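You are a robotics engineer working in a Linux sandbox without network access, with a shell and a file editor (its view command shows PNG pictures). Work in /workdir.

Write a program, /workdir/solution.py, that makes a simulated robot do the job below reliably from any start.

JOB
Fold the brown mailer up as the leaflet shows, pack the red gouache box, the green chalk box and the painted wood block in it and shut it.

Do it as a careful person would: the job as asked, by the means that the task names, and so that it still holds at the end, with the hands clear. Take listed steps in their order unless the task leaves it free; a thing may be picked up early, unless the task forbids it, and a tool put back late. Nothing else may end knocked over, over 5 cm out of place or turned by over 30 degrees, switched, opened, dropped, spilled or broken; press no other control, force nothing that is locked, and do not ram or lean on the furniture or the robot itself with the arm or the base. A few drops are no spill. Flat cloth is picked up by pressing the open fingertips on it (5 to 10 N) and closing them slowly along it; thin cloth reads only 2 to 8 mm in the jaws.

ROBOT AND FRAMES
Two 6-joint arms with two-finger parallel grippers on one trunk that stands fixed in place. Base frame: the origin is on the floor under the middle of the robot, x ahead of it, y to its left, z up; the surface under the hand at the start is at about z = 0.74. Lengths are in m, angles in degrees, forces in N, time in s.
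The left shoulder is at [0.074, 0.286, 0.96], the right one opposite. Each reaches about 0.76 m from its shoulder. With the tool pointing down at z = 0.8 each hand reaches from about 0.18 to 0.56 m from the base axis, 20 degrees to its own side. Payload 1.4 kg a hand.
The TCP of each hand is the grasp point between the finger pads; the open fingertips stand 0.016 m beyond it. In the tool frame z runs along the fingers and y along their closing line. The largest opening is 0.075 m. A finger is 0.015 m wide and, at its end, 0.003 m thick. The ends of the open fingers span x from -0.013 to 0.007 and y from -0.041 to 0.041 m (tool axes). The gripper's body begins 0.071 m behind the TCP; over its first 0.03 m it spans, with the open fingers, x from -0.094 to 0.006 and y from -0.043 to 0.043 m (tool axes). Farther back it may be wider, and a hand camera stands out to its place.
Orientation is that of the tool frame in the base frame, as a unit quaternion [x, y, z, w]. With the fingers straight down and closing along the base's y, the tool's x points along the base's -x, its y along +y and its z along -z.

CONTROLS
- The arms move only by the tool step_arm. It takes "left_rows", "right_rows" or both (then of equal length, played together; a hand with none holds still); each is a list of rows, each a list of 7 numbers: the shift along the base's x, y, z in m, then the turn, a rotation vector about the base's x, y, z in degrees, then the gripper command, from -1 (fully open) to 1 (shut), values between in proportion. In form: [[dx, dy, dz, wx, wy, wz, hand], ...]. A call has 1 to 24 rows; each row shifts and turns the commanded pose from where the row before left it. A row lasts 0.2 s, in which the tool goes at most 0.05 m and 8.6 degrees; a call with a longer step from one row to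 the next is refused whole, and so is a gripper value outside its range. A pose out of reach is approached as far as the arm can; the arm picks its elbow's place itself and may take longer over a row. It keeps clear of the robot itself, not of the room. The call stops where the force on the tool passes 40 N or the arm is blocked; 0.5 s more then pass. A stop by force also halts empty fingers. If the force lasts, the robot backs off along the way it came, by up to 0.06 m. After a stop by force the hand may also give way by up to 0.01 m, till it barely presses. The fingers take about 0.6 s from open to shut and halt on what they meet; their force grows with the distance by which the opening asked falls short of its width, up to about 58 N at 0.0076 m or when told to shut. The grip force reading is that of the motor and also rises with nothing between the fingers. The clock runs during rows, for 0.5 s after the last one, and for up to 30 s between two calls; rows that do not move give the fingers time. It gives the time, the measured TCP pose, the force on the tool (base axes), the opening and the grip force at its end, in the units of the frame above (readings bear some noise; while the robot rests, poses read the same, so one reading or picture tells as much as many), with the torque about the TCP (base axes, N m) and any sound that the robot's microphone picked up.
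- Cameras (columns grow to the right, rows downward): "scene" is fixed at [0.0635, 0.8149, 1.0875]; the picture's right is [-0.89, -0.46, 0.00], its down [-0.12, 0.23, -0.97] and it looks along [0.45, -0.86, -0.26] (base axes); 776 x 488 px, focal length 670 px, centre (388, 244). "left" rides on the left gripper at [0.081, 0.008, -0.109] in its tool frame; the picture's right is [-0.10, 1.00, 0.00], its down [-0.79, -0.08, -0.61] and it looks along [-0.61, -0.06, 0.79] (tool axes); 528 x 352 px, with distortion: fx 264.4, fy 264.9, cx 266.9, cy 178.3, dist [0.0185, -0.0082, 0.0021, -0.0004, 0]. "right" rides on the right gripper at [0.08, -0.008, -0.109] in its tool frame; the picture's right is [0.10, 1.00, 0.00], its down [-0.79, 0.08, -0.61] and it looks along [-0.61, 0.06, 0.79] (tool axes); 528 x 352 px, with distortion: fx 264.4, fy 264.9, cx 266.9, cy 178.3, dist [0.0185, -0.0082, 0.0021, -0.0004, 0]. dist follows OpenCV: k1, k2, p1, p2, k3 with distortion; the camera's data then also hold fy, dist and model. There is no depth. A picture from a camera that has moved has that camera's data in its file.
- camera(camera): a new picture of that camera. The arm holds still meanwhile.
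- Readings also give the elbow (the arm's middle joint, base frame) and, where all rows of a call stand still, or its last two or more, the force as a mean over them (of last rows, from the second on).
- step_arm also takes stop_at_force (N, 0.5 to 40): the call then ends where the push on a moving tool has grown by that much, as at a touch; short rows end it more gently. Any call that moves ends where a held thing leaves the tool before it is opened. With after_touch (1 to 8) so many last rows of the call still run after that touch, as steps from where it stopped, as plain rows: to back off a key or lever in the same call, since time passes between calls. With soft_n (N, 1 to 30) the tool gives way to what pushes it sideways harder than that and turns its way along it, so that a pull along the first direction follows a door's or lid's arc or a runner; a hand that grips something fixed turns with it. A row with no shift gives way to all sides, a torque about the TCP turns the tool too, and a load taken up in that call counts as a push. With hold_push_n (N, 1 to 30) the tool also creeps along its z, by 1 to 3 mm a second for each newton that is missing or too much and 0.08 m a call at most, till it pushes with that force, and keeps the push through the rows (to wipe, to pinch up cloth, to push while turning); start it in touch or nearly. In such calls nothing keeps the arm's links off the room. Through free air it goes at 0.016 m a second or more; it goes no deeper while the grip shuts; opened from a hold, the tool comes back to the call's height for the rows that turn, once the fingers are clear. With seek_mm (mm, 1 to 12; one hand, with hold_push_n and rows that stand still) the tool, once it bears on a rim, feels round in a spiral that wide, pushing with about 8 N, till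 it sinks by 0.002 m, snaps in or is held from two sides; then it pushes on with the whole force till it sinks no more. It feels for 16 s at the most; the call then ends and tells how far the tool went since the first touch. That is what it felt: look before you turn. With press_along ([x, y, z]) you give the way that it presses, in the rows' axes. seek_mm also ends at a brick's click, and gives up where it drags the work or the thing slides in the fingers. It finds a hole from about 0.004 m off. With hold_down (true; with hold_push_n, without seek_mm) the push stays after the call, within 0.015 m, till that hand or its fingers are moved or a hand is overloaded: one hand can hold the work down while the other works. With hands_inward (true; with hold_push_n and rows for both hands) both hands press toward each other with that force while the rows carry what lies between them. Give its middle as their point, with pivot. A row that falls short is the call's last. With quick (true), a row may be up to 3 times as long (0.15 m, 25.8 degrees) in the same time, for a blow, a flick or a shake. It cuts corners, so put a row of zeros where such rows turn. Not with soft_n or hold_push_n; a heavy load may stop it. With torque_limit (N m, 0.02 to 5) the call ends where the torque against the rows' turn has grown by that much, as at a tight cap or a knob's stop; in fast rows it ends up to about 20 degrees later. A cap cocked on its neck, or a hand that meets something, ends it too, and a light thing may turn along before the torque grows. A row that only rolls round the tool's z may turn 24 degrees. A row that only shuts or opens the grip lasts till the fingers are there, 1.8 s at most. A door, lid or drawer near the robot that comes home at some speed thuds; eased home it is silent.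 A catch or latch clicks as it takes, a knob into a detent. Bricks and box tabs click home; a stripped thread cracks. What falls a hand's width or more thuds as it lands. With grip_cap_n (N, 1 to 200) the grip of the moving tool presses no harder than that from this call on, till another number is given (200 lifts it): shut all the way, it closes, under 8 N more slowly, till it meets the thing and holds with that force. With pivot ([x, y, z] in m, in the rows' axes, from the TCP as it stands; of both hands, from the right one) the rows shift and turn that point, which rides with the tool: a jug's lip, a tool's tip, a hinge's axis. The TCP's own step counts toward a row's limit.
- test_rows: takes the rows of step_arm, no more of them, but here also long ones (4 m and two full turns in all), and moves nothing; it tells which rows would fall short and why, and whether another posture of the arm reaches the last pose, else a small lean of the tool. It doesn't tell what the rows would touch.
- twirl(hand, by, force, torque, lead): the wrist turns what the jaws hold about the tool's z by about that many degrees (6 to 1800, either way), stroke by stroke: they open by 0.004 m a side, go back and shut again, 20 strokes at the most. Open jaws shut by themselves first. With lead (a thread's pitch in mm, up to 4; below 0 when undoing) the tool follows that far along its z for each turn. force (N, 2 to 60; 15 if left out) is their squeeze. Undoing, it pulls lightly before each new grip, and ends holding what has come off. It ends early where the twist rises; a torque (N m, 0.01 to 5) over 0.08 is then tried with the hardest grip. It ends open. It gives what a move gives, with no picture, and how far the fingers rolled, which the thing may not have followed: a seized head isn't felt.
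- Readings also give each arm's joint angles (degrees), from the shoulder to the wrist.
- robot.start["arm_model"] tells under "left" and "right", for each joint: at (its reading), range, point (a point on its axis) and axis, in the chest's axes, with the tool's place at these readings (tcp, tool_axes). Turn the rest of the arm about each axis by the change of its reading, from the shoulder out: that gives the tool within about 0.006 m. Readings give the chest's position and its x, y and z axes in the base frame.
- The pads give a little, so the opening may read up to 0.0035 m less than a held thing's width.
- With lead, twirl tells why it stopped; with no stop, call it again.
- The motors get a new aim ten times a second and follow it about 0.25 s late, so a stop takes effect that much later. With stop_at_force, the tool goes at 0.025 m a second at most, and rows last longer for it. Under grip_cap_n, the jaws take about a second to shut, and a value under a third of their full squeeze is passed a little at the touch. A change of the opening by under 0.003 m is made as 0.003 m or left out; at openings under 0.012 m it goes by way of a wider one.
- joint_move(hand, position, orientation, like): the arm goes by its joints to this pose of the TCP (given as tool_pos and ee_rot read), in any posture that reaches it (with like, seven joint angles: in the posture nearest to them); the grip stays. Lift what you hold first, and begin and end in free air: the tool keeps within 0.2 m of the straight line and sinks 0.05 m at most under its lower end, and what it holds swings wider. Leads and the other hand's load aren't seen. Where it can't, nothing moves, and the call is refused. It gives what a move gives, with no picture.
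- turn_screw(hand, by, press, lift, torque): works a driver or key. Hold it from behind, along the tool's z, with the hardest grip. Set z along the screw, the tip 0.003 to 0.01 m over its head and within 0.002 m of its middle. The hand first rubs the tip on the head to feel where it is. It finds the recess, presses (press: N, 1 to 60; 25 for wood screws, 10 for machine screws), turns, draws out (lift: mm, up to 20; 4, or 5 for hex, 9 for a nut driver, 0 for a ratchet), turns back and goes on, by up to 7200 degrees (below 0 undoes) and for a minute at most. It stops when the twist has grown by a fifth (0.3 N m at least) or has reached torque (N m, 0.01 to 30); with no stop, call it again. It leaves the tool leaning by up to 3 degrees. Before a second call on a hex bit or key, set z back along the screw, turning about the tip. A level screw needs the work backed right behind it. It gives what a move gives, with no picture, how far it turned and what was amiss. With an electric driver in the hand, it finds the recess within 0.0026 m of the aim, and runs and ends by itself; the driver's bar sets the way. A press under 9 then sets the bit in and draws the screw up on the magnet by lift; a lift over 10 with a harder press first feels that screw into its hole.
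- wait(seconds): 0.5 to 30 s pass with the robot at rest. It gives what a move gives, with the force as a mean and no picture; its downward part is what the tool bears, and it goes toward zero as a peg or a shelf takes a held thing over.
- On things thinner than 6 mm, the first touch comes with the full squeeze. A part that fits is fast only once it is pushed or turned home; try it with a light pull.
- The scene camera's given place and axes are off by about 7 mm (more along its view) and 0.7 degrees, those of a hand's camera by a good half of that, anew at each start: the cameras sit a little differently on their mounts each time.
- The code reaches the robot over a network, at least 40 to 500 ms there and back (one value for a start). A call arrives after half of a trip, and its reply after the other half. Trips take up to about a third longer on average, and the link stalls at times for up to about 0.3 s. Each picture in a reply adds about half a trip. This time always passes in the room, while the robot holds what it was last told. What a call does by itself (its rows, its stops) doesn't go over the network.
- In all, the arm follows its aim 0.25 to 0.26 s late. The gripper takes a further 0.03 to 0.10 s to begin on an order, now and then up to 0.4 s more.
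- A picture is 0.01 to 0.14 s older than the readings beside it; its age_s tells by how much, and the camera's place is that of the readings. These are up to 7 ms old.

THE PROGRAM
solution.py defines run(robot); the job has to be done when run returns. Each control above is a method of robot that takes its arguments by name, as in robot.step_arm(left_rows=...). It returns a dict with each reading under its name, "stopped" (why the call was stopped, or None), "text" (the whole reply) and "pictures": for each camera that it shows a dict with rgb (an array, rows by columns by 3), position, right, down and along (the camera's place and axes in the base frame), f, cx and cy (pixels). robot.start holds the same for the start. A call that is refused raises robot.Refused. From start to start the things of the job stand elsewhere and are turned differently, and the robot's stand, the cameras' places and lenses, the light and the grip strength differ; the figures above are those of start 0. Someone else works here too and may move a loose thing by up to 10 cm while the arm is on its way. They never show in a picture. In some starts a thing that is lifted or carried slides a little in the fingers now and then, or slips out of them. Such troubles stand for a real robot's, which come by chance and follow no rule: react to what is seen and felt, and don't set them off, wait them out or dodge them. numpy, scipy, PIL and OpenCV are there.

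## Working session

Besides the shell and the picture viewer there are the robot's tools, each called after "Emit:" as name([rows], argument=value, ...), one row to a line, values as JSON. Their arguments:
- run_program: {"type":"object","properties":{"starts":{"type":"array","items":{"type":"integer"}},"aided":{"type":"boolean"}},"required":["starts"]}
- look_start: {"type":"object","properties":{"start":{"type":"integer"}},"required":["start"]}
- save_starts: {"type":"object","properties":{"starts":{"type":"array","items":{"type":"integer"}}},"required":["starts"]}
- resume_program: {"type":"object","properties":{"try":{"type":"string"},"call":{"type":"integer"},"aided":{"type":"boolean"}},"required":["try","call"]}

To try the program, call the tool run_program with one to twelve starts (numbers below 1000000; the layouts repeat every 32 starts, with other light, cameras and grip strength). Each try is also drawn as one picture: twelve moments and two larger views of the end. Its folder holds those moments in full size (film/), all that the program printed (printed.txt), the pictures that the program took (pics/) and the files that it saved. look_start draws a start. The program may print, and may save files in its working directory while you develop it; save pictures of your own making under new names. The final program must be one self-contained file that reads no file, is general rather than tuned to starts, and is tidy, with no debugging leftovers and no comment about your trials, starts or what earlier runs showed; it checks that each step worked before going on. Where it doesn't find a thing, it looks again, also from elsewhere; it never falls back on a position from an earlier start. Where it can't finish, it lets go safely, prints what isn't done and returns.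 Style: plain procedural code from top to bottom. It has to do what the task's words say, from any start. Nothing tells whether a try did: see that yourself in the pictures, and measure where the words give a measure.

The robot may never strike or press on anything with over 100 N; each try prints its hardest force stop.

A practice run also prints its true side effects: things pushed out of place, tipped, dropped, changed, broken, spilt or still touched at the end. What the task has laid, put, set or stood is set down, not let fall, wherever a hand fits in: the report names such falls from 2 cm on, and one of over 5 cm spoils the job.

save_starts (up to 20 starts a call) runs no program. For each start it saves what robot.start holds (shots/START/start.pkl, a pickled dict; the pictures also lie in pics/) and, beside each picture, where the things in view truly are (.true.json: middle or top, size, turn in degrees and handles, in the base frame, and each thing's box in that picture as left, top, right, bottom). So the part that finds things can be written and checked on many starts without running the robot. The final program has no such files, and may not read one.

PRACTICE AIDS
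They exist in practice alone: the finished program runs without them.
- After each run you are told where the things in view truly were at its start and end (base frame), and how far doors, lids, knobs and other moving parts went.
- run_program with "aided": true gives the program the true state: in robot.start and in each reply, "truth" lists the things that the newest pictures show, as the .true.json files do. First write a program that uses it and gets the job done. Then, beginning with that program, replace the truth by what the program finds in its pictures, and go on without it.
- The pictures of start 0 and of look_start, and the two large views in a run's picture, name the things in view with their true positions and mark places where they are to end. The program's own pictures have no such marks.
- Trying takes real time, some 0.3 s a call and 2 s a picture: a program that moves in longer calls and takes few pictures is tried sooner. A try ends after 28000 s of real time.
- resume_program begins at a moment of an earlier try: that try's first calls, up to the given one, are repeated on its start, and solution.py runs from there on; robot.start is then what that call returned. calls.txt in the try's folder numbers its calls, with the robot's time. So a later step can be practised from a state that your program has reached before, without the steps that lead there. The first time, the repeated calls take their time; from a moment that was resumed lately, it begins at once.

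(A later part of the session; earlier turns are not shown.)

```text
truly, parts that move: brown mailer right wall top turns from 90 (shut) to 0 (open) degrees: 0 at the start, 0 to 0 on the way, -0 at the end; brown mailer right outer wall turns from 90 (shut) to 0 (open) degrees: -0 at the start, -0 to 0.2 on the way, -0 at the end; brown mailer left front ear turns from 90 (shut) to 0 (open) degrees: -0 at the start, -3.7 to -0 on the way, -1.1 at the end; brown mailer right inner wall turns from 90 (shut) to 0 (open) degrees: 0 at the start, 0 to 0 on the way, -0 at the end; brown mailer left outer wall turns from 90 (shut) to 0 (open) degrees: -0 at the start, -0 to 0.1 on the way, 0 at the end; brown mailer left wall top turns from 90 (shut) to 0 (open) degrees: 0 at the start, 0 to 0 on the way, -0 at the end; brown mailer left inner wall turns from 90 (shut) to 0 (open) degrees: 0 at the start, 0 to 0 on the way, 0 at the end; brown mailer right front ear turns from 90 (shut) to 0 (open) degrees: -0 at the start, -3.7 to -0 on the way, -1.1 at the end

start 3: the program ran to its end; ended at 235 s after 122 calls; force stops 0; side effects: none; picture: runs/050_start3/film.png
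truly, at the start (base frame, m): brown mailer middle [0.425, 0.114, 0.741], turned -86.0 degrees; red gouache box middle [0.364, -0.321, 0.748], turned -19.0 degrees; brown mailer inside top [0.429, 0.114, 0.743], turned -86.0 degrees; green chalk box middle [0.501, -0.307, 0.748], turned -179.0 degrees; painted wood block middle [0.466, 0.424, 0.748], turned 102.0 degrees; brown mailer right front ear middle [0.343, -0.004, 0.741], turned to -0.0 degrees (shut 90.0, open 0.0); brown mailer right inner wall middle [0.438, -0.086, 0.741], turned to 0.0 degrees (shut 90.0, open 0.0); brown mailer right wall top middle [0.435, -0.049, 0.741], turned to 0.0 degrees (shut 90.0, open 0.0); brown mailer left front ear middle [0.328, 0.221, 0.741], turned to -0.0 degrees (shut 90.0, open 0.0); brown mailer right outer wall middle [0.433, -0.011, 0.741], turned to -0.0 degrees (shut 90.0, open 0.0); brown mailer front wall middle [0.334, 0.108, 0.741], turned to 0.0 degrees (shut 90.0, open 0.0); brown mailer left outer wall middle [0.417, 0.239, 0.741], turned to -0.0 degrees (shut 90.0, open 0.0); brown mailer left wall top middle [0.414, 0.277, 0.741], turned to 0.0 degrees (shut 90.0, open 0.0); brown mailer right back ear middle [0.522, 0.007, 0.741], turned to 0.0 degrees (shut 90.0, open 0.0); brown mailer left inner wall middle [0.412, 0.314, 0.741], turned to 0.0 degrees (shut 90.0, open 0.0); brown mailer left back ear middle [0.507, 0.232, 0.741], turned to 0.0 degrees (shut 90.0, open 0.0)
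truly, at the end (base frame, m): brown mailer middle [0.397, -0.045, 0.742], turned -1.0 degrees; red gouache box middle [0.401, -0.365, 0.748], turned -2.0 degrees; brown mailer inside top [0.397, -0.041, 0.743], turned -1.0 degrees; green chalk box middle [0.492, -0.429, 0.748], turned -179.0 degrees; painted wood block middle [0.466, 0.424, 0.748], turned 102.0 degrees; brown mailer front wall middle [0.395, -0.136, 0.742], turned to 0.0 degrees (shut 90.0, open 0.0); brown mailer back wall middle [0.399, 0.046, 0.742], turned to -0.0 degrees (shut 90.0, open 0.0); brown mailer right front ear middle [0.508, -0.137, 0.742], turned to 0.0 degrees (shut 90.0, open 0.0); brown mailer right outer wall middle [0.523, -0.048, 0.742], turned to 0.0 degrees (shut 90.0, open 0.0); brown mailer right back ear middle [0.512, 0.042, 0.742], turned to 0.0 degrees (shut 90.0, open 0.0); brown mailer left front ear middle [0.283, -0.132, 0.742], turned to 0.0 degrees (shut 90.0, open 0.0); brown mailer left outer wall middle [0.272, -0.042, 0.742], turned to 0.0 degrees (shut 90.0, open 0.0); brown mailer left back ear middle [0.287, 0.047, 0.742], turned to 0.0 degrees (shut 90.0, open 0.0); brown mailer right wall top middle [0.561, -0.048, 0.742], turned to 0.0 degrees (shut 90.0, open 0.0); brown mailer lid middle [0.401, 0.135, 0.742], turned to -0.0 degrees (shut 90.0, open 0.0); brown mailer left wall top middle [0.234, -0.042, 0.741], turned to -0.1 degrees (shut 90.0, open 0.0)
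truly, parts that move: brown mailer right front ear turns from 90 (shut) to 0 (open) degrees: -0 at the start, -0 to -0 on the way, 0 at the end; brown mailer right inner wall turns from 90 (shut) to 0 (open) degrees: 0 at the start, 0 to 0 on the way, -0 at the end; brown mailer right wall top turns from 90 (shut) to 0 (open) degrees: 0 at the start, 0 to 0 on the way, 0 at the end; brown mailer left front ear turns from 90 (shut) to 0 (open) degrees: -0 at the start, -0 to -0 on the way, 0 at the end; brown mailer right outer wall turns from 90 (shut) to 0 (open) degrees: -0 at the start, -0 to -0 on the way, 0 at the end; brown mailer front wall turns from 90 (shut) to 0 (open) degrees: 0 at the start, 0 to 0.1 on the way, 0 at the end; brown mailer left outer wall turns from 90 (shut) to 0 (open) degrees: -0 at the start, -0 to -0 on the way, 0 at the end; brown mailer left wall top turns from 90 (shut) to 0 (open) degrees: 0 at the start, -0.1 to 0 on the way, -0.1 at the end

start 4: the program ran to its end; ended at 516 s after 210 calls; force stops 0; side effects: none; picture: runs/050_start4/film.png
truly, at the start (base frame, m): brown mailer middle [0.315, 0.148, 0.741], turned -84.0 degrees; red gouache box middle [0.335, -0.217, 0.748], turned 47.0 degrees; brown mailer inside top [0.319, 0.148, 0.743], turned -84.0 degrees; green chalk box middle [0.448, -0.181, 0.748], turned -73.0 degrees; painted wood block middle [0.286, 0.497, 0.748], turned -58.0 degrees; brown mailer right wall top middle [0.333, -0.015, 0.741], turned to 0.0 degrees (shut 90.0, open 0.0); brown mailer right inner wall middle [0.337, -0.052, 0.741], turned to 0.0 degrees (shut 90.0, open 0.0); brown mailer right front ear middle [0.238, 0.026, 0.741], turned to -0.0 degrees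 (shut 90.0, open 0.0); brown mailer left outer wall middle [0.302, 0.272, 0.741], turned to -0.0 degrees (shut 90.0, open 0.0); brown mailer right outer wall middle [0.329, 0.023, 0.741], turned to -0.0 degrees (shut 90.0, open 0.0); brown mailer left wall top middle [0.297, 0.31, 0.741], turned to 0.0 degrees (shut 90.0, open 0.0); brown mailer left back ear middle [0.392, 0.269, 0.741], turned to 0.0 degrees (shut 90.0, open 0.0); brown mailer left inner wall middle [0.293, 0.347, 0.741], turned to 0.0 degrees (shut 90.0, open 0.0); brown mailer left front ear middle [0.214, 0.25, 0.741], turned to -0.0 degrees (shut 90.0, open 0.0); brown mailer back wall middle [0.406, 0.158, 0.741], turned to -0.0 degrees (shut 90.0, open 0.0); brown mailer right back ear middle [0.417, 0.045, 0.741], turned to 0.0 degrees (shut 90.0, open 0.0)
truly, at the end (base frame, m): brown mailer middle [0.392, 0.006, 0.741], turned -90.0 degrees; red gouache box middle [0.403, -0.363, 0.748], turned 1.0 degrees; brown mailer inside top [0.396, 0.006, 0.743], turned -90.0 degrees; green chalk box middle [0.37, -0.469, 0.748], turned 1.0 degrees; painted wood block middle [0.286, 0.497, 0.748], turned -58.0 degrees; brown mailer right front ear middle [0.328, -0.106, 0.774], turned to -1.1 degrees (shut 90.0, open 0.0); brown mailer left front ear middle [0.341, 0.116, 0.776], turned to 28.2 degrees (shut 90.0, open 0.0); brown mailer left inner wall middle [0.392, 0.207, 0.742], turned to -0.0 degrees (shut 90.0, open 0.0); brown mailer right inner wall middle [0.391, -0.194, 0.742], turned to -0.0 degrees (shut 90.0, open 0.0); brown mailer left wall top middle [0.392, 0.17, 0.742], turned to 0.1 degrees (shut 90.0, open 0.0); brown mailer right wall top middle [0.391, -0.157, 0.742],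 turned to -0.0 degrees (shut 90.0, open 0.0); brown mailer left lid wing middle [0.474, 0.111, 0.863], turned to 1.5 degrees (shut 90.0, open 0.0); brown mailer left outer wall middle [0.392, 0.132, 0.742], turned to 0.0 degrees (shut 90.0, open 0.0); brown mailer right outer wall middle [0.391, -0.119, 0.742], turned to 0.2 degrees (shut 90.0, open 0.0); brown mailer right lid wing middle [0.474, -0.099, 0.863], turned to -0.1 degrees (shut 90.0, open 0.0); brown mailer left back ear middle [0.445, 0.117, 0.776], turned to 23.7 degrees (shut 90.0, open 0.0)
truly, parts that move: brown mailer right wall top turns from 90 (shut) to 0 (open) degrees: 0 at the start, 0 to 0 on the way, -0 at the end; brown mailer right inner wall turns from 90 (shut) to 0 (open) degrees: 0 at the start, 0 to 0 on the way, -0 at the end; brown mailer right front ear turns from 90 (shut) to 0 (open) degrees: -0 at the start, -3.4 to -0 on the way, -1.1 at the end; brown mailer left outer wall turns from 90 (shut) to 0 (open) degrees: -0 at the start, -0 to 0.7 on the way, 0 at the end; brown mailer right outer wall turns from 90 (shut) to 0 (open) degrees: -0 at the start, -0 to 0.7 on the way, 0.2 at the end; brown mailer left wall top turns from 90 (shut) to 0 (open) degrees: 0 at the start, 0 to 0.1 on the way, 0.1 at the end; brown mailer left back ear turns from 90 (shut) to 0 (open) degrees: 0 at the start, -8 to 25.1 on the way, 23.7 at the end; brown mailer left inner wall turns from 90 (shut) to 0 (open) degrees: 0 at the start, 0 to 0 on the way, -0 at the end

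start 5: the program ran to its end; ended at 442 s after 178 calls; force stops 0; side effects: none; picture: runs/050_start5/film.png
truly, at the start (base frame, m): brown mailer middle [0.467, 0.015, 0.741], turned -91.0 degrees; red gouache box middle [0.375, -0.299, 0.748], turned 39.0 degrees; brown mailer inside top [0.471, 0.015, 0.743], turned -91.0 degrees; green chalk box middle [0.564, -0.279, 0.748], turned 1.0 degrees; painted wood block middle [0.472, 0.367, 0.748], turned 141.0 degrees; brown mailer right front ear middle [0.376, -0.096, 0.741], turned to -0.0 degrees (shut 90.0, open 0.0); brown mailer right wall top middle [0.465, -0.149, 0.741], turned to 0.0 degrees (shut 90.0, open 0.0); brown mailer right inner wall middle [0.464, -0.186, 0.741], turned to 0.0 degrees (shut 90.0, open 0.0); brown mailer right outer wall middle [0.465, -0.111, 0.741], turned to -0.0 degrees (shut 90.0, open 0.0); brown mailer front wall middle [0.377, 0.016, 0.741], turned to 0.0 degrees (shut 90.0, open 0.0); brown mailer right back ear middle [0.555, -0.099, 0.741], turned to 0.0 degrees (shut 90.0, open 0.0); brown mailer left inner wall middle [0.471, 0.215, 0.741], turned to 0.0 degrees (shut 90.0, open 0.0); brown mailer left front ear middle [0.38, 0.129, 0.741], turned to -0.0 degrees (shut 90.0, open 0.0); brown mailer back wall middle [0.559, 0.013, 0.741], turned to -0.0 degrees (shut 90.0, open 0.0); brown mailer left wall top middle [0.47, 0.178, 0.741], turned to 0.0 degrees (shut 90.0, open 0.0); brown mailer left outer wall middle [0.469, 0.14, 0.741], turned to -0.0 degrees (shut 90.0, open 0.0)
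truly, at the end (base frame, m): brown mailer middle [0.397, 0.066, 0.742], turned 180.0 degrees; red gouache box middle [0.409, -0.364, 0.748], turned 1.0 degrees; brown mailer inside top [0.397, 0.062, 0.743], turned 180.0 degrees; green chalk box middle [0.564, -0.279, 0.748], turned 1.0 degrees; painted wood block middle [0.472, 0.367, 0.748], turned 141.0 degrees; brown mailer tuck flap middle [0.396, -0.063, 0.938], turned to 6.8 degrees (shut 90.0, open 0.0); brown mailer front wall middle [0.398, 0.127, 0.775], turned to 81.2 degrees (shut 90.0, open 0.0); brown mailer right front ear middle [0.285, 0.129, 0.774], turned to -0.8 degrees (shut 90.0, open 0.0); brown mailer lid middle [0.396, -0.036, 0.857], turned to -0.4 degrees (shut 90.0, open 0.0); brown mailer right lid wing middle [0.291, -0.035, 0.857], turned to 0.0 degrees (shut 90.0, open 0.0); brown mailer left front ear middle [0.51, 0.127, 0.774], turned to -0.8 degrees (shut 90.0, open 0.0); brown mailer left lid wing middle [0.501, -0.036, 0.857], turned to 0.4 degrees (shut 90.0, open 0.0); brown mailer right outer wall middle [0.272, 0.067, 0.741], turned to -0.1 degrees (shut 90.0, open 0.0); brown mailer right wall top middle [0.234, 0.067, 0.741], turned to 0.0 degrees (shut 90.0, open 0.0); brown mailer right inner wall middle [0.196, 0.067, 0.741], turned to -0.0 degrees (shut 90.0, open 0.0); brown mailer back wall middle [0.396, -0.003, 0.774], turned to 69.0 degrees (shut 90.0, open 0.0)
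truly, parts that move: brown mailer right front ear turns from 90 (shut) to 0 (open) degrees: -0 at the start, -8.9 to -0 on the way, -0.8 at the end; brown mailer right wall top turns from 90 (shut) to 0 (open) degrees: 0 at the start, 0 to 0.1 on the way, 0 at the end; brown mailer right inner wall turns from 90 (shut) to 0 (open) degrees: 0 at the start, 0 to 0 on the way, -0 at the end; brown mailer right outer wall turns from 90 (shut) to 0 (open) degrees: -0 at the start, -0.1 to 1.1 on the way, -0.1 at the end; brown mailer front wall turns from 90 (shut) to 0 (open) degrees: 0 at the start, 0 to 139.4 on the way, 81.2 at the end; brown mailer right back ear turns from 90 (shut) to 0 (open) degrees: 0 at the start, -0.9 to 0 on the way, -0.9 at the end; brown mailer left inner wall turns from 90 (shut) to 0 (open) degrees: 0 at the start, 0 to 0 on the way, -0 at the end; brown mailer left front ear turns from 90 (shut) to 0 (open) degrees: -0 at the start, -8.9 to -0 on the way, -0.8 at the end

start 6: the program ran to its end; ended at 356 s after 151 calls; force stops 0; side effects: none; picture: runs/050_start6/film.png
truly, at the start (base frame, m): brown mailer middle [0.301, -0.007, 0.741], turned -83.0 degrees; red gouache box middle [0.226, -0.385, 0.748], turned -120.0 degrees; brown mailer inside top [0.305, -0.007, 0.743], turned -83.0 degrees; green chalk box middle [0.346, -0.372, 0.748], turned 7.0 degrees; painted wood block middle [0.38, 0.318, 0.748], turned -53.0 degrees; brown mailer left outer wall middle [0.287, 0.118, 0.741], turned to -0.0 degrees (shut 90.0, open 0.0); brown mailer left front ear middle [0.199, 0.095, 0.741], turned to -0.0 degrees (shut 90.0, open 0.0); brown mailer front wall middle [0.211, -0.017, 0.741],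 turned to 0.0 degrees (shut 90.0, open 0.0); brown mailer right inner wall middle [0.324, -0.206, 0.741], turned to 0.0 degrees (shut 90.0, open 0.0); brown mailer left wall top middle [0.282, 0.155, 0.741], turned to 0.0 degrees (shut 90.0, open 0.0); brown mailer right wall top middle [0.32, -0.169, 0.741], turned to 0.0 degrees (shut 90.0, open 0.0); brown mailer left back ear middle [0.377, 0.115, 0.741], turned to 0.0 degrees (shut 90.0, open 0.0); brown mailer right outer wall middle [0.316, -0.132, 0.741], turned to -0.0 degrees (shut 90.0, open 0.0); brown mailer left inner wall middle [0.278, 0.192, 0.741], turned to 0.0 degrees (shut 90.0, open 0.0); brown mailer back wall middle [0.392, 0.003, 0.741], turned to -0.0 degrees (shut 90.0, open 0.0); brown mailer right front ear middle [0.225, -0.129, 0.741], turned to -0.0 degrees (shut 90.0, open 0.0)
truly, at the end (base frame, m): brown mailer middle [0.396, -0.029, 0.741], turned 1.0 degrees; red gouache box middle [0.226, -0.385, 0.748], turned -120.0 degrees; brown mailer inside top [0.396, -0.025, 0.743], turned 1.0 degrees; green chalk box middle [0.346, -0.372, 0.748], turned 7.0 degrees; painted wood block middle [0.398, 0.367, 0.748], turned 0.0 degrees; brown mailer tuck flap middle [0.393, 0.096, 0.94], turned to 6.4 degrees (shut 90.0, open 0.0); brown mailer lid middle [0.394, 0.07, 0.858], turned to -0.4 degrees (shut 90.0, open 0.0); brown mailer left lid wing middle [0.289, 0.067, 0.858], turned to 0.0 degrees (shut 90.0, open 0.0); brown mailer front wall middle [0.397, -0.092, 0.775], turned to 79.4 degrees (shut 90.0, open 0.0); brown mailer left front ear middle [0.285, -0.094, 0.774], turned to -1.0 degrees (shut 90.0, open 0.0); brown mailer right lid wing middle [0.499, 0.072, 0.858],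 turned to 0.6 degrees (shut 90.0, open 0.0); brown mailer back wall middle [0.394, 0.039, 0.774], turned to 70.3 degrees (shut 90.0, open 0.0); brown mailer left back ear middle [0.282, 0.039, 0.772], turned to -6.3 degrees (shut 90.0, open 0.0); brown mailer right front ear middle [0.51, -0.09, 0.774], turned to -1.0 degrees (shut 90.0, open 0.0); blue t-shirt middle [0.531, 0.538, 0.772], its own corners (two of the hem, then the upper outer ends) [[0.535, 0.459, 0.741], [0.527, 0.531, 0.741], [0.629, 0.587, 0.741], [0.454, 0.483, 0.741]], the middle of its top edge [0.553, 0.622, 0.745], 21% lying open; brown mailer right back ear middle [0.507, 0.044, 0.772], turned to -6.3 degrees (shut 90.0, open 0.0)
truly, parts that move: brown mailer left outer wall turns from 90 (shut) to 0 (open) degrees: -0 at the start, -0 to 1.2 on the way, 0 at the end; brown mailer left front ear turns from 90 (shut) to 0 (open) degrees: -0 at the start, -5.8 to -0 on the way, -1 at the end; brown mailer front wall turns from 90 (shut) to 0 (open) degrees: 0 at the start, 0 to 137.8 on the way, 79.4 at the end; brown mailer right inner wall turns from 90 (shut) to 0 (open) degrees: 0 at the start, 0 to 0 on the way, 0 at the end; brown mailer left wall top turns from 90 (shut) to 0 (open) degrees: 0 at the start, 0 to 0 on the way, 0 at the end; brown mailer right wall top turns from 90 (shut) to 0 (open) degrees: 0 at the start, 0 to 0 on the way, -0 at the end; brown mailer left back ear turns from 90 (shut) to 0 (open) degrees: 0 at the start, -6.3 to 0 on the way, -6.3 at the end; brown mailer right outer wall turns from 90 (shut) to 0 (open) degrees: -0 at the start, -0 to 1.2 on the way, 0.1 at the end

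start 7: the program ran to its end; ended at 580 s after 226 calls; force stops 0; side effects: none; picture: runs/050_start7/film.png
truly, at the start (base frame, m): brown mailer middle [0.416, 0.035, 0.741], turned -122.0 degrees; red gouache box middle [0.313, -0.257, 0.748], turned 9.0 degrees; brown mailer inside top [0.419, 0.033, 0.743], turned -122.0 degrees; green chalk box middle [0.411, -0.271, 0.748], turned -135.0 degrees; painted wood block middle [0.383, 0.428, 0.748], turned 93.0 degrees; brown mailer right wall top middle [0.33, -0.105, 0.741], turned to 0.0 degrees (shut 90.0, open 0.0); brown mailer right inner wall middle [0.311, -0.136, 0.741], turned to 0.0 degrees (shut 90.0, open 0.0); brown mailer right outer wall middle [0.35, -0.072, 0.741], turned to -0.0 degrees (shut 90.0, open 0.0); brown mailer right front ear middle [0.281, -0.014, 0.741], turned to -0.0 degrees (shut 90.0, open 0.0); brown mailer right back ear middle [0.433, -0.108, 0.741], turned to 0.0 degrees (shut 90.0, open 0.0); brown mailer front wall middle [0.339, 0.082, 0.741], turned to 0.0 degrees (shut 90.0, open 0.0); brown mailer left front ear middle [0.398, 0.178, 0.741], turned to -0.0 degrees (shut 90.0, open 0.0); brown mailer right lid wing middle [0.515, -0.149, 0.741], turned to 0.0 degrees (shut 90.0, open 0.0); brown mailer back wall middle [0.494, -0.013, 0.741], turned to -0.0 degrees (shut 90.0, open 0.0); brown mailer left outer wall middle [0.481, 0.142, 0.741], turned to -0.0 degrees (shut 90.0, open 0.0); brown mailer left wall top middle [0.501, 0.174, 0.741], turned to 0.0 degrees (shut 90.0, open 0.0)
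truly, at the end (base frame, m): brown mailer middle [0.392, -0.002, 0.741], turned -89.0 degrees; red gouache box middle [0.403, -0.379, 0.748], turned 2.0 degrees; brown mailer inside top [0.396, -0.002, 0.743], turned -89.0 degrees; green chalk box middle [0.516, -0.358, 0.748], turned -179.0 degrees; painted wood block middle [0.383, 0.428, 0.748], turned 93.0 degrees; brown mailer right front ear middle [0.332, -0.116, 0.774], turned to -0.8 degrees (shut 90.0, open 0.0); brown mailer left front ear middle [0.339, 0.106, 0.776], turned to 28.7 degrees (shut 90.0, open 0.0); brown mailer left inner wall middle [0.387, 0.198, 0.742], turned to -0.0 degrees (shut 90.0, open 0.0); brown mailer right inner wall middle [0.396, -0.203, 0.742], turned to 0.0 degrees (shut 90.0, open 0.0); brown mailer left wall top middle [0.388, 0.161, 0.742], turned to 0.1 degrees (shut 90.0, open 0.0); brown mailer right wall top middle [0.395, -0.166, 0.742], turned to 0.0 degrees (shut 90.0, open 0.0); brown mailer left outer wall middle [0.389, 0.123, 0.742], turned to 0.0 degrees (shut 90.0, open 0.0); brown mailer left lid wing middle [0.475, 0.104, 0.862], turned to 1.5 degrees (shut 90.0, open 0.0); brown mailer right outer wall middle [0.394, -0.128, 0.742], turned to 0.0 degrees (shut 90.0, open 0.0); brown mailer right lid wing middle [0.48, -0.106, 0.862], turned to 0.0 degrees (shut 90.0, open 0.0); brown mailer left back ear middle [0.446, 0.11, 0.776], turned to 18.3 degrees (shut 90.0, open 0.0)
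truly, parts that move: brown mailer right wall top turns from 90 (shut) to 0 (open) degrees: 0 at the start, 0 to 0 on the way, 0 at the end; brown mailer right inner wall turns from 90 (shut) to 0 (open) degrees: 0 at the start, 0 to 0 on the way, 0 at the end; brown mailer right outer wall turns from 90 (shut) to 0 (open) degrees: -0 at the start, -0 to 0.1 on the way, 0 at the end; brown mailer right front ear turns from 90 (shut) to 0 (open) degrees: -0 at the start, -6 to -0 on the way, -0.8 at the end; brown mailer right back ear turns from 90 (shut) to 0 (open) degrees: 0 at the start, -3.6 to 0 on the way, -1.1 at the end; brown mailer front wall turns from 90 (shut) to 0 (open) degrees: 0 at the start, 0 to 137.9 on the way, 80.3 at the end; brown mailer left front ear turns from 90 (shut) to 0 (open) degrees: -0 at the start, -6 to 66.7 on the way, 28.7 at the end; brown mailer right lid wing turns from 90 (shut) to 0 (open) degrees: 0 at the start, 0 to 0.1 on the way, 0 at the end

start 8: the program ran to its end; ended at 236 s after 112 calls; force stops 0; side effects: none; picture: runs/050_start8/film.png
truly, at the start (base frame, m): brown mailer middle [0.382, -0.009, 0.741], turned -110.0 degrees; red gouache box middle [0.309, -0.351, 0.748], turned 160.0 degrees; brown mailer inside top [0.385, -0.011, 0.743], turned -110.0 degrees; green chalk box middle [0.411, -0.318, 0.748], turned -69.0 degrees; painted wood block middle [0.408, 0.362, 0.748], turned 61.0 degrees; brown mailer right inner wall middle [0.312, -0.197, 0.741], turned to 0.0 degrees (shut 90.0, open 0.0); brown mailer right wall top middle [0.325, -0.162, 0.741], turned to 0.0 degrees (shut 90.0, open 0.0); brown mailer right outer wall middle [0.338, -0.127, 0.741],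 turned to -0.0 degrees (shut 90.0, open 0.0); brown mailer right back ear middle [0.427, -0.146, 0.741], turned to 0.0 degrees (shut 90.0, open 0.0); brown mailer right front ear middle [0.259, -0.084, 0.741], turned to -0.0 degrees (shut 90.0, open 0.0); brown mailer left front ear middle [0.337, 0.127, 0.741], turned to -0.0 degrees (shut 90.0, open 0.0); brown mailer front wall middle [0.297, 0.022, 0.741], turned to 0.0 degrees (shut 90.0, open 0.0); brown mailer right lid wing middle [0.514, -0.17, 0.741], turned to 0.0 degrees (shut 90.0, open 0.0); brown mailer left outer wall middle [0.425, 0.108, 0.741], turned to -0.0 degrees (shut 90.0, open 0.0); brown mailer back wall middle [0.467, -0.041, 0.741], turned to -0.0 degrees (shut 90.0, open 0.0); brown mailer left wall top middle [0.438, 0.144, 0.741], turned to 0.0 degrees (shut 90.0, open 0.0)
truly, at the end (base frame, m): brown mailer middle [0.406, 0.089, 0.741], turned -178.0 degrees; red gouache box middle [0.309, -0.351, 0.748], turned 160.0 degrees; brown mailer inside top [0.406, 0.085, 0.743], turned -178.0 degrees; green chalk box middle [0.425, -0.363, 0.748], turned 1.0 degrees; painted wood block middle [0.408, 0.362, 0.748], turned 61.0 degrees; brown mailer front wall middle [0.403, 0.18, 0.742], turned to 0.2 degrees (shut 90.0, open 0.0); brown mailer back wall middle [0.409, -0.002, 0.742], turned to 0.0 degrees (shut 90.0, open 0.0); brown mailer left front ear middle [0.516, 0.182, 0.742], turned to 0.0 degrees (shut 90.0, open 0.0); brown mailer left outer wall middle [0.531, 0.093, 0.742], turned to 0.0 degrees (shut 90.0, open 0.0); brown mailer left back ear middle [0.521, 0.003, 0.742], turned to 0.0 degrees (shut 90.0, open 0.0); brown mailer right outer wall middle [0.281, 0.085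, 0.742], turned to 0.0 degrees (shut 90.0, open 0.0); brown mailer right front ear middle [0.291, 0.175, 0.742], turned to 0.0 degrees (shut 90.0, open 0.0); brown mailer right back ear middle [0.296, -0.004, 0.742], turned to 0.0 degrees (shut 90.0, open 0.0); brown mailer left wall top middle [0.569, 0.094, 0.742], turned to -0.0 degrees (shut 90.0, open 0.0); brown mailer lid middle [0.411, -0.091, 0.742], turned to -0.0 degrees (shut 90.0, open 0.0); brown mailer right wall top middle [0.243, 0.084, 0.742], turned to 0.0 degrees (shut 90.0, open 0.0)
truly, parts that move: brown mailer right inner wall turns from 90 (shut) to 0 (open) degrees: 0 at the start, 0 to 0 on the way, -0 at the end; brown mailer right wall top turns from 90 (shut) to 0 (open) degrees: 0 at the start, 0 to 0 on the way, 0 at the end; brown mailer right outer wall turns from 90 (shut) to 0 (open) degrees: -0 at the start, -0 to -0 on the way, 0 at the end; brown mailer right back ear turns from 90 (shut) to 0 (open) degrees: 0 at the start, 0 to 0 on the way, 0 at the end; brown mailer right front ear turns from 90 (shut) to 0 (open) degrees: -0 at the start, -0 to -0 on the way, 0 at the end; brown mailer left front ear turns from 90 (shut) to 0 (open) degrees: -0 at the start, -0 to -0 on the way, 0 at the end; brown mailer front wall turns from 90 (shut) to 0 (open) degrees: 0 at the start, 0 to 0.2 on the way, 0.2 at the end; brown mailer right lid wing turns from 90 (shut) to 0 (open) degrees: 0 at the start, 0 to 0 on the way, 0 at the end

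start 9: the program ran to its end; ended at 391 s after 150 calls; force stops 0; side effects: none; picture: runs/050_start9/film.png
truly, at the start (base frame, m): brown mailer middle [0.489, 0.125, 0.741], turned -166.0 degrees; red gouache box middle [0.369, -0.243, 0.748], turned -24.0 degrees; brown mailer inside top [0.49, 0.121, 0.743], turned -166.0 degrees; green chalk box middle [0.595, -0.264, 0.748], turned -67.0 degrees; painted wood block middle [0.443, 0.405, 0.748], turned 160.0 degrees; brown mailer right front ear middle [0.358, 0.186, 0.741], turned to -0.0 degrees (shut 90.0, open 0.0); brown mailer right outer wall middle [0.367, 0.095, 0.741], turned to -0.0 degrees (shut 90.0, open 0.0); brown mailer right wall top middle [0.33, 0.086, 0.741], turned to -0.0 degrees (shut 90.0, open 0.0); brown mailer front wall middle [0.467, 0.213, 0.741], turned to 0.0 degrees (shut 90.0, open 0.0); brown mailer right inner wall middle [0.294, 0.078, 0.741], turned to -0.0 degrees (shut 90.0, open 0.0); brown mailer right back ear middle [0.401, 0.011, 0.741], turned to 0.0 degrees (shut 90.0, open 0.0); brown mailer left front ear middle [0.577, 0.239, 0.741], turned to -0.0 degrees (shut 90.0, open 0.0); brown mailer back wall middle [0.511, 0.037, 0.741], turned to -0.0 degrees (shut 90.0, open 0.0); brown mailer left outer wall middle [0.611, 0.155, 0.741], turned to -0.0 degrees (shut 90.0, open 0.0); brown mailer right lid wing middle [0.43, -0.075, 0.741], turned to 0.0 degrees (shut 90.0, open 0.0); brown mailer left wall top middle [0.648, 0.164, 0.741], turned to 0.0 degrees (shut 90.0, open 0.0)
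truly, at the end (base frame, m): brown mailer middle [0.396, 0.067, 0.742], turned 179.0 degrees; red gouache box middle [0.408, -0.364, 0.748], turned 0.0 degrees; brown mailer inside top [0.396, 0.063, 0.743], turned 179.0 degrees; green chalk box middle [0.595, -0.264, 0.748], turned -67.0 degrees; painted wood block middle [0.443, 0.405, 0.748], turned 160.0 degrees; brown mailer tuck flap middle [0.394, -0.066, 0.937], turned to 6.5 degrees (shut 90.0, open 0.0); brown mailer front wall middle [0.397, 0.129, 0.775], turned to 80.2 degrees (shut 90.0, open 0.0); brown mailer right front ear middle [0.284, 0.131, 0.774], turned to -0.9 degrees (shut 90.0, open 0.0); brown mailer lid middle [0.394, -0.036, 0.856], turned to -0.4 degrees (shut 90.0, open 0.0); brown mailer right lid wing middle [0.289, -0.035, 0.856], turned to 0.0 degrees (shut 90.0, open 0.0); brown mailer left front ear middle [0.509, 0.128, 0.774], turned to -0.9 degrees (shut 90.0, open 0.0); brown mailer left lid wing middle [0.499, -0.037, 0.856], turned to 0.9 degrees (shut 90.0, open 0.0); brown mailer right outer wall middle [0.27, 0.069, 0.741], turned to -0.0 degrees (shut 90.0, open 0.0); brown mailer right wall top middle [0.232, 0.069, 0.741], turned to -0.0 degrees (shut 90.0, open 0.0); brown mailer right inner wall middle [0.195, 0.07, 0.741], turned to -0.0 degrees (shut 90.0, open 0.0); brown mailer back wall middle [0.395, -0.003, 0.774], turned to 68.0 degrees (shut 90.0, open 0.0)
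truly, parts that move: brown mailer right front ear turns from 90 (shut) to 0 (open) degrees: -0 at the start, -5.9 to -0 on the way, -0.9 at the end; brown mailer right outer wall turns from 90 (shut) to 0 (open) degrees: -0 at the start, -0.1 to 1.1 on the way, -0 at the end; brown mailer right wall top turns from 90 (shut) to 0 (open) degrees: -0 at the start, -0 to -0 on the way, -0 at the end; brown mailer front wall turns from 90 (shut) to 0 (open) degrees: 0 at the start, 0 to 137.9 on the way, 80.2 at the end; brown mailer right inner wall turns from 90 (shut) to 0 (open) degrees: -0 at the start, -0 to -0 on the way, -0 at the end; brown mailer right back ear turns from 90 (shut) to 0 (open) degrees: 0 at the start, -0.9 to 0 on the way, -0.9 at the end; brown mailer left front ear turns from 90 (shut) to 0 (open) degrees: -0 at the start, -5.9 to -0 on the way, -0.9 at the end; brown mailer back wall turns from 90 (shut) to 0 (open) degrees: -0 at the start, -0 to 139.4 on the way, 68 at the end

start 10: the program ran to its end; ended at 543 s after 211 calls; force stops 0; side effects: none; picture: runs/050_start10/film.png
truly, at the start (base frame, m): brown mailer middle [0.452, 0.107, 0.741], turned -124.0 degrees; red gouache box middle [0.439, -0.248, 0.748], turned -102.0 degrees; brown mailer inside top [0.455, 0.105, 0.743], turned -124.0 degrees; green chalk box middle [0.592, -0.261, 0.748], turned 109.0 degrees; painted wood block middle [0.431, 0.42, 0.748], turned -139.0 degrees; brown mailer front wall middle [0.377, 0.158, 0.741], turned to 0.0 degrees (shut 90.0, open 0.0); brown mailer left front ear middle [0.441, 0.251, 0.741], turned to -0.0 degrees (shut 90.0, open 0.0); brown mailer right front ear middle [0.315, 0.064, 0.741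], turned to -0.0 degrees (shut 90.0, open 0.0); brown mailer left outer wall middle [0.522, 0.211, 0.741], turned to -0.0 degrees (shut 90.0, open 0.0); brown mailer right outer wall middle [0.382, 0.003, 0.741], turned to -0.0 degrees (shut 90.0, open 0.0); brown mailer left wall top middle [0.543, 0.243, 0.741], turned to 0.0 degrees (shut 90.0, open 0.0); brown mailer right wall top middle [0.36, -0.028, 0.741], turned to 0.0 degrees (shut 90.0, open 0.0); brown mailer back wall middle [0.527, 0.056, 0.741], turned to -0.0 degrees (shut 90.0, open 0.0); brown mailer left inner wall middle [0.564, 0.273, 0.741], turned to 0.0 degrees (shut 90.0, open 0.0); brown mailer right inner wall middle [0.34, -0.059, 0.741], turned to 0.0 degrees (shut 90.0, open 0.0); brown mailer left back ear middle [0.589, 0.15, 0.741], turned to 0.0 degrees (shut 90.0, open 0.0)
truly, at the end (base frame, m): brown mailer middle [0.389, 0.013, 0.741], turned -90.0 degrees; red gouache box middle [0.39, -0.358, 0.748], turned 179.0 degrees; brown mailer inside top [0.393, 0.013, 0.743], turned -90.0 degrees; green chalk box middle [0.592, -0.261, 0.748], turned 109.0 degrees; painted wood block middle [0.431, 0.42, 0.748], turned -139.0 degrees; brown mailer right front ear middle [0.327, -0.1, 0.774], turned to -0.9 degrees (shut 90.0, open 0.0); brown mailer right inner wall middle [0.39, -0.187, 0.742], turned to -0.0 degrees (shut 90.0, open 0.0); brown mailer left inner wall middle [0.387, 0.214, 0.742], turned to -0.0 degrees (shut 90.0, open 0.0); brown mailer left front ear middle [0.338, 0.122, 0.776], turned to 29.0 degrees (shut 90.0, open 0.0); brown mailer right wall top middle [0.39, -0.15, 0.742], turned to -0.0 degrees (shut 90.0, open 0.0); brown mailer left wall top middle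 [0.388, 0.177, 0.742], turned to -0.0 degrees (shut 90.0, open 0.0); brown mailer left lid wing middle [0.467, 0.119, 0.863], turned to 1.5 degrees (shut 90.0, open 0.0); brown mailer right lid wing middle [0.469, -0.091, 0.863], turned to 0.0 degrees (shut 90.0, open 0.0); brown mailer right outer wall middle [0.39, -0.112, 0.742], turned to 0.0 degrees (shut 90.0, open 0.0); brown mailer left outer wall middle [0.388, 0.139, 0.742], turned to 0.2 degrees (shut 90.0, open 0.0); brown mailer right back ear middle [0.453, -0.099, 0.774], turned to -0.7 degrees (shut 90.0, open 0.0)
truly, parts that move: brown mailer front wall turns from 90 (shut) to 0 (open) degrees: 0 at the start, 0 to 137.7 on the way, 80.2 at the end; brown mailer left front ear turns from 90 (shut) to 0 (open) degrees: -0 at the start, -5.4 to 68.5 on the way, 29 at the end; brown mailer right front ear turns from 90 (shut) to 0 (open) degrees: -0 at the start, -5.4 to -0 on the way, -0.9 at the end; brown mailer left outer wall turns from 90 (shut) to 0 (open) degrees: -0 at the start, -0 to 0.7 on the way, 0.2 at the end; brown mailer right outer wall turns from 90 (shut) to 0 (open) degrees: -0 at the start, -0 to 0.6 on the way, 0 at the end; brown mailer left wall top turns from 90 (shut) to 0 (open) degrees: 0 at the start, 0 to 0 on the way, -0 at the end; brown mailer right wall top turns from 90 (shut) to 0 (open) degrees: 0 at the start, 0 to 0 on the way, -0 at the end; brown mailer back wall turns from 90 (shut) to 0 (open) degrees: -0 at the start, -0 to 139.6 on the way, 79 at the end

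start 11: the program ran to its end; ended at 333 s after 144 calls; force stops 0; side effects: none; picture: runs/050_start11/film.png
truly, at the start (base frame, m): brown mailer middle [0.303, 0.003, 0.741], turned -109.0 degrees; red gouache box middle [0.252, -0.318, 0.748], turned -48.0 degrees; brown mailer inside top [0.307, 0.001, 0.743], turned -109.0 degrees; green chalk box middle [0.391, -0.344, 0.748], turned 1.0 degrees; painted wood block middle [0.375, 0.361, 0.748], turned 141.0 degrees; brown mailer left outer wall middle [0.344, 0.121, 0.741], turned to -0.0 degrees (shut 90.0, open 0.0); brown mailer right back ear middle [0.351, -0.133, 0.741], turned to 0.0 degrees (shut 90.0, open 0.0); brown mailer left wall top middle [0.356, 0.157, 0.741], turned to 0.0 degrees (shut 90.0, open 0.0); brown mailer left front ear middle [0.255, 0.138, 0.741], turned to -0.0 degrees (shut 90.0, open 0.0); brown mailer right lid wing middle [0.439, -0.156, 0.741], turned to 0.0 degrees (shut 90.0, open 0.0); brown mailer left inner wall middle [0.368, 0.192, 0.741], turned to 0.0 degrees (shut 90.0, open 0.0); brown mailer right wall top middle [0.25, -0.152, 0.741], turned to 0.0 degrees (shut 90.0, open 0.0); brown mailer right outer wall middle [0.262, -0.116, 0.741], turned to -0.0 degrees (shut 90.0, open 0.0); brown mailer right inner wall middle [0.237, -0.187, 0.741], turned to 0.0 degrees (shut 90.0, open 0.0); brown mailer left back ear middle [0.424, 0.08, 0.741], turned to 0.0 degrees (shut 90.0, open 0.0); brown mailer front wall middle [0.217, 0.032, 0.741], turned to 0.0 degrees (shut 90.0, open 0.0)
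truly, at the end (base frame, m): brown mailer middle [0.37, 0.075, 0.742], turned -178.0 degrees; red gouache box middle [0.252, -0.318, 0.748], turned -48.0 degrees; brown mailer inside top [0.37, 0.071, 0.743], turned -178.0 degrees; green chalk box middle [0.391, -0.344, 0.748], turned 1.0 degrees; painted wood block middle [0.375, 0.361, 0.748], turned 141.0 degrees; brown mailer tuck flap middle [0.375, -0.06, 0.936], turned to 7.9 degrees (shut 90.0, open 0.0); brown mailer front wall middle [0.367, 0.137, 0.775], turned to 79.5 degrees (shut 90.0, open 0.0); brown mailer right front ear middle [0.255, 0.133, 0.774], turned to -1.1 degrees (shut 90.0, open 0.0); brown mailer left front ear middle [0.48, 0.142, 0.774], turned to -1.1 degrees (shut 90.0, open 0.0); brown mailer lid middle [0.374, -0.03, 0.856], turned to -0.5 degrees (shut 90.0, open 0.0); brown mailer right lid wing middle [0.269, -0.034, 0.856], turned to 0.0 degrees (shut 90.0, open 0.0); brown mailer left lid wing middle [0.479, -0.026, 0.856], turned to 0.5 degrees (shut 90.0, open 0.0); brown mailer right outer wall middle [0.244, 0.07, 0.741], turned to -0.0 degrees (shut 90.0, open 0.0); brown mailer left outer wall middle [0.495, 0.079, 0.741], turned to -0.0 degrees (shut 90.0, open 0.0); brown mailer right wall top middle [0.206, 0.068, 0.742], turned to 0.0 degrees (shut 90.0, open 0.0); brown mailer back wall middle [0.372, 0.005, 0.773], turned to 67.3 degrees (shut 90.0, open 0.0)
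truly, parts that move: brown mailer left outer wall turns from 90 (shut) to 0 (open) degrees: -0 at the start, -0 to 0.5 on the way, -0 at the end; brown mailer right back ear turns from 90 (shut) to 0 (open) degrees: 0 at the start, -8.5 to 0 on the way, -0.8 at the end; brown mailer left wall top turns from 90 (shut) to 0 (open) degrees: 0 at the start, 0 to 0 on the way, 0 at the end; brown mailer left front ear turns from 90 (shut) to 0 (open) degrees: -0 at the start, -4 to -0 on the way, -1.1 at the end; brown mailer right lid wing turns from 90 (shut) to 0 (open) degrees: 0 at the start, 0 to 0 on the way, 0 at the end; brown mailer left inner wall turns from 90 (shut) to 0 (open) degrees: 0 at the start, 0 to 0 on the way, -0 at the end; brown mailer right wall top turns from 90 (shut) to 0 (open) degrees: 0 at the start, 0 to 0 on the way, 0 at the end; brown mailer right outer wall turns from 90 (shut) to 0 (open) degrees: -0 at the start, -0 to 0.4 on the way, -0 at the end
```

```bash
cd /workdir; for n in 0 1 2 3 4 5 6 7 8 9 10 11; do echo "--- $n: $(grep -E 'MARK' runs/050_start$n/printed.txt | awk '{printf "%s:%s:%s ",$2,$4,$6}')"; grep -E 'Trouble:|Trying|WRONG|STOP|Error' runs/050_start$n/printed.txt | cut -c1-170; done
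```

```text
--- 0: survey:36:182 cleared:56:328 turn:77:455 edge:88:602 back:110:937 front:122:1055 failed:146:1197 
         agree 191/1 front 78/80 back 91/75 err[-23.8   0.6  -0.1]  WRONG POSE WRONG back
Trying again: the fingers missed the front wall
Trying again: the fingers missed the front wall
Trying again: the fingers missed the front wall
motion.Trouble: turning the box
--- 1: survey:36:201 cleared:57:371 turn:105:741 edge:116:896 back:138:1203 front:150:1328 box:160:1455 failed:223:2130 
         agree 771/1 front 79/? back 78/? front ear-1 54/28 back ear-1 6/8 err[-0.4 -0.9 -0.2]  WRONG front ear-1
         agree 759/1 front 80/? back 78/? front ear-1 55/29 back ear-1 15/18 err[-1.4 -1.3 -0.1]  WRONG front ear-1
motion.Trouble: folding the left ears
--- 2: survey:36:189 cleared:56:355 turn:104:693 edge:115:846 back:137:1178 front:149:1304 failed:173:1538 
Trying again: the fingers missed the front wall
Trying again: the fingers missed the front wall
Trying again: the fingers missed the front wall
motion.Trouble: turning the box
--- 3: survey:33:135 cleared:53:277 turn:92:545 failed:122:944 
motion.Trouble: lifting the front wall's edge
--- 4: survey:30:145 cleared:53:326 turn:92:607 edge:103:753 back:125:1097 front:137:1214 box:147:1314 failed:210:1991 
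         agree 753/1 front 80/? back 77/? front ear-1 51/26 back ear-1 15/18 err[ 1.  -3.1  0.1]  WRONG front ear-1
         agree 754/1 front 80/? back 78/? front ear-1 53/27 back ear-1 16/18 err[ 1.6 -2.8  0.1]  WRONG front ear-1
motion.Trouble: folding the left ears
--- 5: survey:30:158 cleared:43:262 turn:109:784 edge:120:926 back:142:1244 front:154:1393 failed:178:1639 
         agree 185/1 front 49/81 back 97/80 err[-31.4  -1.4   0.8]  WRONG POSE WRONG front WRONG back
Trying again: the fingers missed the front wall
Trying again: the fingers missed the front wall
Trying again: the fingers missed the front wall
motion.Trouble: turning the box
--- 6: survey:30:153 cleared:43:265 turn:82:540 edge:93:692 back:115:1044 front:127:1165 failed:151:1313 
Trying again: the fingers missed the front wall
Trying again: the fingers missed the front wall
Trying again: the fingers missed the front wall
motion.Trouble: turning the box
--- 7: survey:30:158 cleared:50:350 turn:89:629 edge:100:790 back:141:1371 front:153:1524 box:163:1642 failed:226:2336 
Trying again: the fingers missed the tuck
         agree 790/1 front 81/? back 76/? front ear-1 44/26 back ear-1 16/18 err[ 0.6 -1.9 -0.6]  WRONG front ear-1
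         agree 800/1 front 81/? back 76/? front ear-1 48/28 back ear-1 15/18 err[ 1.2 -1.9 -0.6]  WRONG front ear-1
motion.Trouble: folding the left ears
--- 8: survey:30:160 cleared:43:283 turn:82:563 failed:112:1022 
motion.Trouble: lifting the front wall's edge
--- 9: survey:36:230 cleared:49:346 turn:70:494 edge:92:828 back:114:1176 front:126:1309 failed:150:1568 
         agree 185/1 front 47/80 back 94/77 err[-21.4  -2.4   0.4]  WRONG POSE WRONG front WRONG back
Trying again: the fingers missed the front wall
Trying again: the fingers missed the front wall
Trying again: the fingers missed the front wall
motion.Trouble: turning the box
--- 10: survey:36:198 cleared:50:306 turn:107:731 edge:118:872 back:140:1200 front:152:1340 box:162:1466 failed:211:2016 
         agree 761/1 front 81/? back 80/? front ear-1 85/27 back ear-1 92/85 err[ 4.6 -2.1  0.7]  WRONG front ear-1
         agree 764/1 front 81/? back 80/? front ear-1 64/28 back ear-1 93/85 err[ 4.6 -2.3  0.8]  WRONG front ear-1
motion.Trouble: folding the left ears
--- 11: survey:30:141 cleared:36:174 turn:75:451 edge:86:600 back:108:952 front:120:1065 failed:144:1286 
Trying again: the fingers missed the front wall
Trying again: the fingers missed the front wall
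Trying again: the fingers missed the front wall
motion.Trouble: turning the box
```

```bash
cd /workdir; grep -v '^$' runs/050_start1/printed.txt | cut -c1-150
```

```text
 36  54 survey box(-1,0,0) margin4
MARK survey call 36 real 201
         edge 234.0 far 768.0 lid hand 1 box [454.2 125.1 -34.3] red 1.02 [-7.1 -2.  -0.7] gre 1.13 [-4.5 -1.2  0.3] pai 0.89 [ 2.7  3.9 -0.9]
 46  79 hover  r e(-6,1,-2) w2 F(-2,0,1) g75
         red g score 0.97 at [ 313.3 -256.8   89.1] err [-6.7 -4.8 -0.9] grip [-1.  89.1 33. ]
 47  87 grasp  r e(-3,-1,-3) w1 F(0,1,4) g45
 50  96 parked r e(5,-7,6) w2 F(1,0,-2) g75
 53 102 hover  r e(2,0,-1) w1 F(1,0,1) g75
         green score 1.10 at [ 547.4 -229.6   40.9] err [-3.6 -4.6 -3.1] grip [-1.  40.9 33. ]
 54 110 grasp  r e(1,1,0) w1 F(0,1,4) g42
 57 119 parked r e(3,1,2) w2 F(-1,0,-1) g75
MARK cleared call 57 real 371
== turn
 60 123 seen 428 margin4
 65 135 drag   l e(-3,-13,-1) w3 F(2,2,0) g0 r e(3,7,1) w2 F(-2,-2,6) g0 box(-29,-78,17)
 69 139 seen 407 box(0,0,1) margin5
 74 152 drag   l e(1,-4,-3) w3 F(2,-1,-1) g0 r e(-1,4,1) w1 F(1,-4,4) g0 box(-2,-64,4)
 78 156 seen 432 box(0,0,1)
 83 168 drag   l e(3,3,-3) w1 F(1,2,2) g0 r e(0,-3,0) w1 F(0,-4,10) g0 box(-7,-10,5)
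 87 172 seen 409 box(0,0,1)
 92 184 drag   l e(-1,-2,0) w2 F(3,0,3) g0 r e(0,0,0) w1 F(-1,-2,9) g0 box(-9,-12,7)
 96 188 seen 411 box(0,-1,0)
101 199 drag   l e(-1,1,2) w1 F(6,1,5) g0 r e(0,0,0) w1 F(-3,-2,10) g0 box(-4,-7,3)
105 203 seen 400 box(1,0,0)
MARK turn call 105 real 741
== edge
108 217 top    r e(0,-30,-5) w5 F(-2,1,0) g60 F=8
111 229 top    r e(-2,-3,-7) w1 F(-3,6,2) g60 F=67
112 231 set    r e(-4,6,-5) w1 F(4,0,-2) g60 F=32
116 236 look  
         agree 405/1 front 28/32 back -2/-0 err[-0.5  0.1 -0.7] 
MARK edge call 116 real 896
== back
120 254 top    l e(-1,2,-8) w1 F(0,7,0) g60 T=36
123 265 top    l e(0,-8,-7) w2 F(-2,3,-1) g60 T=74
124 268 set    l e(-1,3,-3) w1 F(4,-1,0) g60 T=36
126 280 pinch  l e(-1,-1,-3) w1 F(0,1,2) g2 T=40 F=16 box(1,3,1)
127 285 up     l e(2,10,-3) w2 F(-1,4,-3) g2 T=-10 Lid=7 B=76 tilt1
129 291 let go l e(5,0,5) w2 F(0,-1,-1) g40 T=7 B=35 Lid=1
130 296 under  l e(14,9,10) w3 F(2,6,3) g0 B=45 margin1
132 306 dwelt  l e(2,3,0) w2 F(-5,5,5) g0 B=139 rbe=-9 lbe=-9
135 313 free   l e(-3,3,0) w1 F(0,0,-2) g0 F=24 B=78
138 316 look   lbe=-1 box(1,0,1)
         agree 254/1 front 19/24 back 77/78 err[-0.7  0.1 -1.1] 
MARK back call 138 real 1203
== front
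141 329 hold   l e(0,1,3) w1 F(-1,0,20) g0 rbe=-1
144 341 dwelt  r e(-3,1,-1) w1 F(-1,3,4) g0 F=136 rfe=-2 lfe=-2
147 352 free   r e(-5,4,0) w1 F(-3,-2,0) g0 F=79
150 354 look   box(1,3,1)
         agree 282/1 front 78/79 back 76/78 err[-0.5 -3.2 -1. ] 
MARK front call 150 real 1328
== box
152 367 grip   l e(1,2,2) w1 F(-2,3,1) g3 F=89 B=74 box(-1,7,2)
154 375 turned l e(4,-5,0) w2 F(0,0,-2) g39 F=79 Lid=-1 B=67 box(0,0,0)
160 382 look  
         agree 876/1 front 80/79 back 66/? err[-0.7 -0.7 -0.3] 
MARK box call 160 real 1455
== ears+1
161 389 hold   r e(-6,2,0) w2 F(-2,2,21) g0 box(1,2,0)
163 395 sweep  l e(-2,2,7) w2 F(1,1,-1) g0 lbe=7 B=78 margin-13
164 398 sweep  l e(-2,-2,-2) w1 F(2,0,-2) g0 lbe=8
165 400 sweep  l e(3,-1,0) w1 F(-2,1,2) g0 B=76
167 405 dwelt  l e(1,-1,-3) w2 F(-1,1,1) g0
168 408 free   l e(0,0,-1) w1 F(2,-1,-2) g0
170 416 sweep  l e(-4,2,-5) w2 F(-2,1,2) g0 lfe=56 F=87
171 418 sweep  l e(1,-1,-1) w1 F(2,0,0) g64 lfe=38 F=79
172 422 over   l e(-2,-1,-4) w1 F(2,0,-2) g10 lfe=22 F=86
173 425 free   l e(3,-1,3) w1 F(-1,-2,-1) g54 lfe=28 F=79
176 438 erect  l e(2,-8,4) w2 F(2,0,-1) g0 B=78
183 449 look  
         agree 771/1 front 79/? back 78/? front ear-1 54/28 back ear-1 6/8 err[-0.4 -0.9 -0.2]  WRONG front ear-1
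184 456 hold   r e(-5,2,0) w2 F(-3,1,24) g0
186 462 sweep  l e(-6,0,0) w2 F(2,0,-1) g0 lbe=24 margin-13
187 464 sweep  l e(-6,-2,-3) w2 F(2,1,-3) g0 B=73
188 467 sweep  l e(2,0,1) w1 F(-2,1,2) g0 lbe=16 B=69
190 472 dwelt  l e(-1,-1,-5) w2 F(-2,1,1) g0
191 474 free   l e(0,0,2) w1 F(1,-1,-2) g0 lbe=18
193 482 sweep  l e(5,-1,1) w1 F(-3,1,0) g0 lfe=71
194 485 sweep  l e(-1,1,-3) w1 F(1,1,0) g64 lfe=39
195 488 over   l e(-1,0,-2) w2 F(3,1,0) g10 lfe=22 F=87
196 491 free   l e(10,-4,5) w2 F(-1,1,-1) g54 lfe=29 F=79
199 503 erect  l e(1,-6,4) w2 F(1,0,0) g0 B=78
206 514 look  
         agree 759/1 front 80/? back 78/? front ear-1 55/29 back ear-1 15/18 err[-1.4 -1.3 -0.1]  WRONG front ear-1
207 522 hold   r e(-6,1,0) w2 F(-2,1,21) g1
209 528 sweep  l e(-5,1,5) w2 F(1,3,0) g0 lbe=56 B=93 margin-12
210 530 sweep  l e(-6,0,-4) w2 F(1,1,-2) g0 lbe=100 B=73
211 532 sweep  l e(0,0,-2) w2 F(-2,2,3) g0 lbe=150 B=55
213 538 dwelt  l e(1,0,-2) w2 F(-3,2,1) g0
214 540 free   l e(7,-1,5) w1 F(2,1,-1) g0 lbe=88 B=59
216 548 sweep  l e(2,1,-1) w1 F(-2,0,2) g0 lfe=67
217 550 sweep  l e(-1,1,-3) w1 F(1,0,0) g64 lfe=40
218 554 over   l e(0,1,-2) w1 F(2,0,-2) g10 lfe=22 F=87
219 557 free   l e(13,-4,4) w2 F(-1,0,-2) g53 lfe=30 F=79
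222 569 erect  l e(0,-8,4) w2 F(2,1,0) g0 B=79 Lid=1
Traceback (most recent call last):
  File "/workdir/devrun.py", line 82, in guarded
    try: f()
         ~^^
  File "solution.py", line 3, in <lambda>
    def run(robot): guarded(robot,lambda:whole(tries=2))
                                         ~~~~~^^^^^^^^^
  File "/workdir/devrun.py", line 166, in whole
    print('==',name); EXACT[:]=[1]*name.startswith('side'); persist(what,*job,tries=tries); mark(name)
                                                            ~~~~~~~^^^^^^^^^^^^^^^^^^^^^^^
  File "/workdir/steps.py", line 72, in persist
    raise Trouble(what)
motion.Trouble: folding the left ears
MARK failed call 223 real 2130
```

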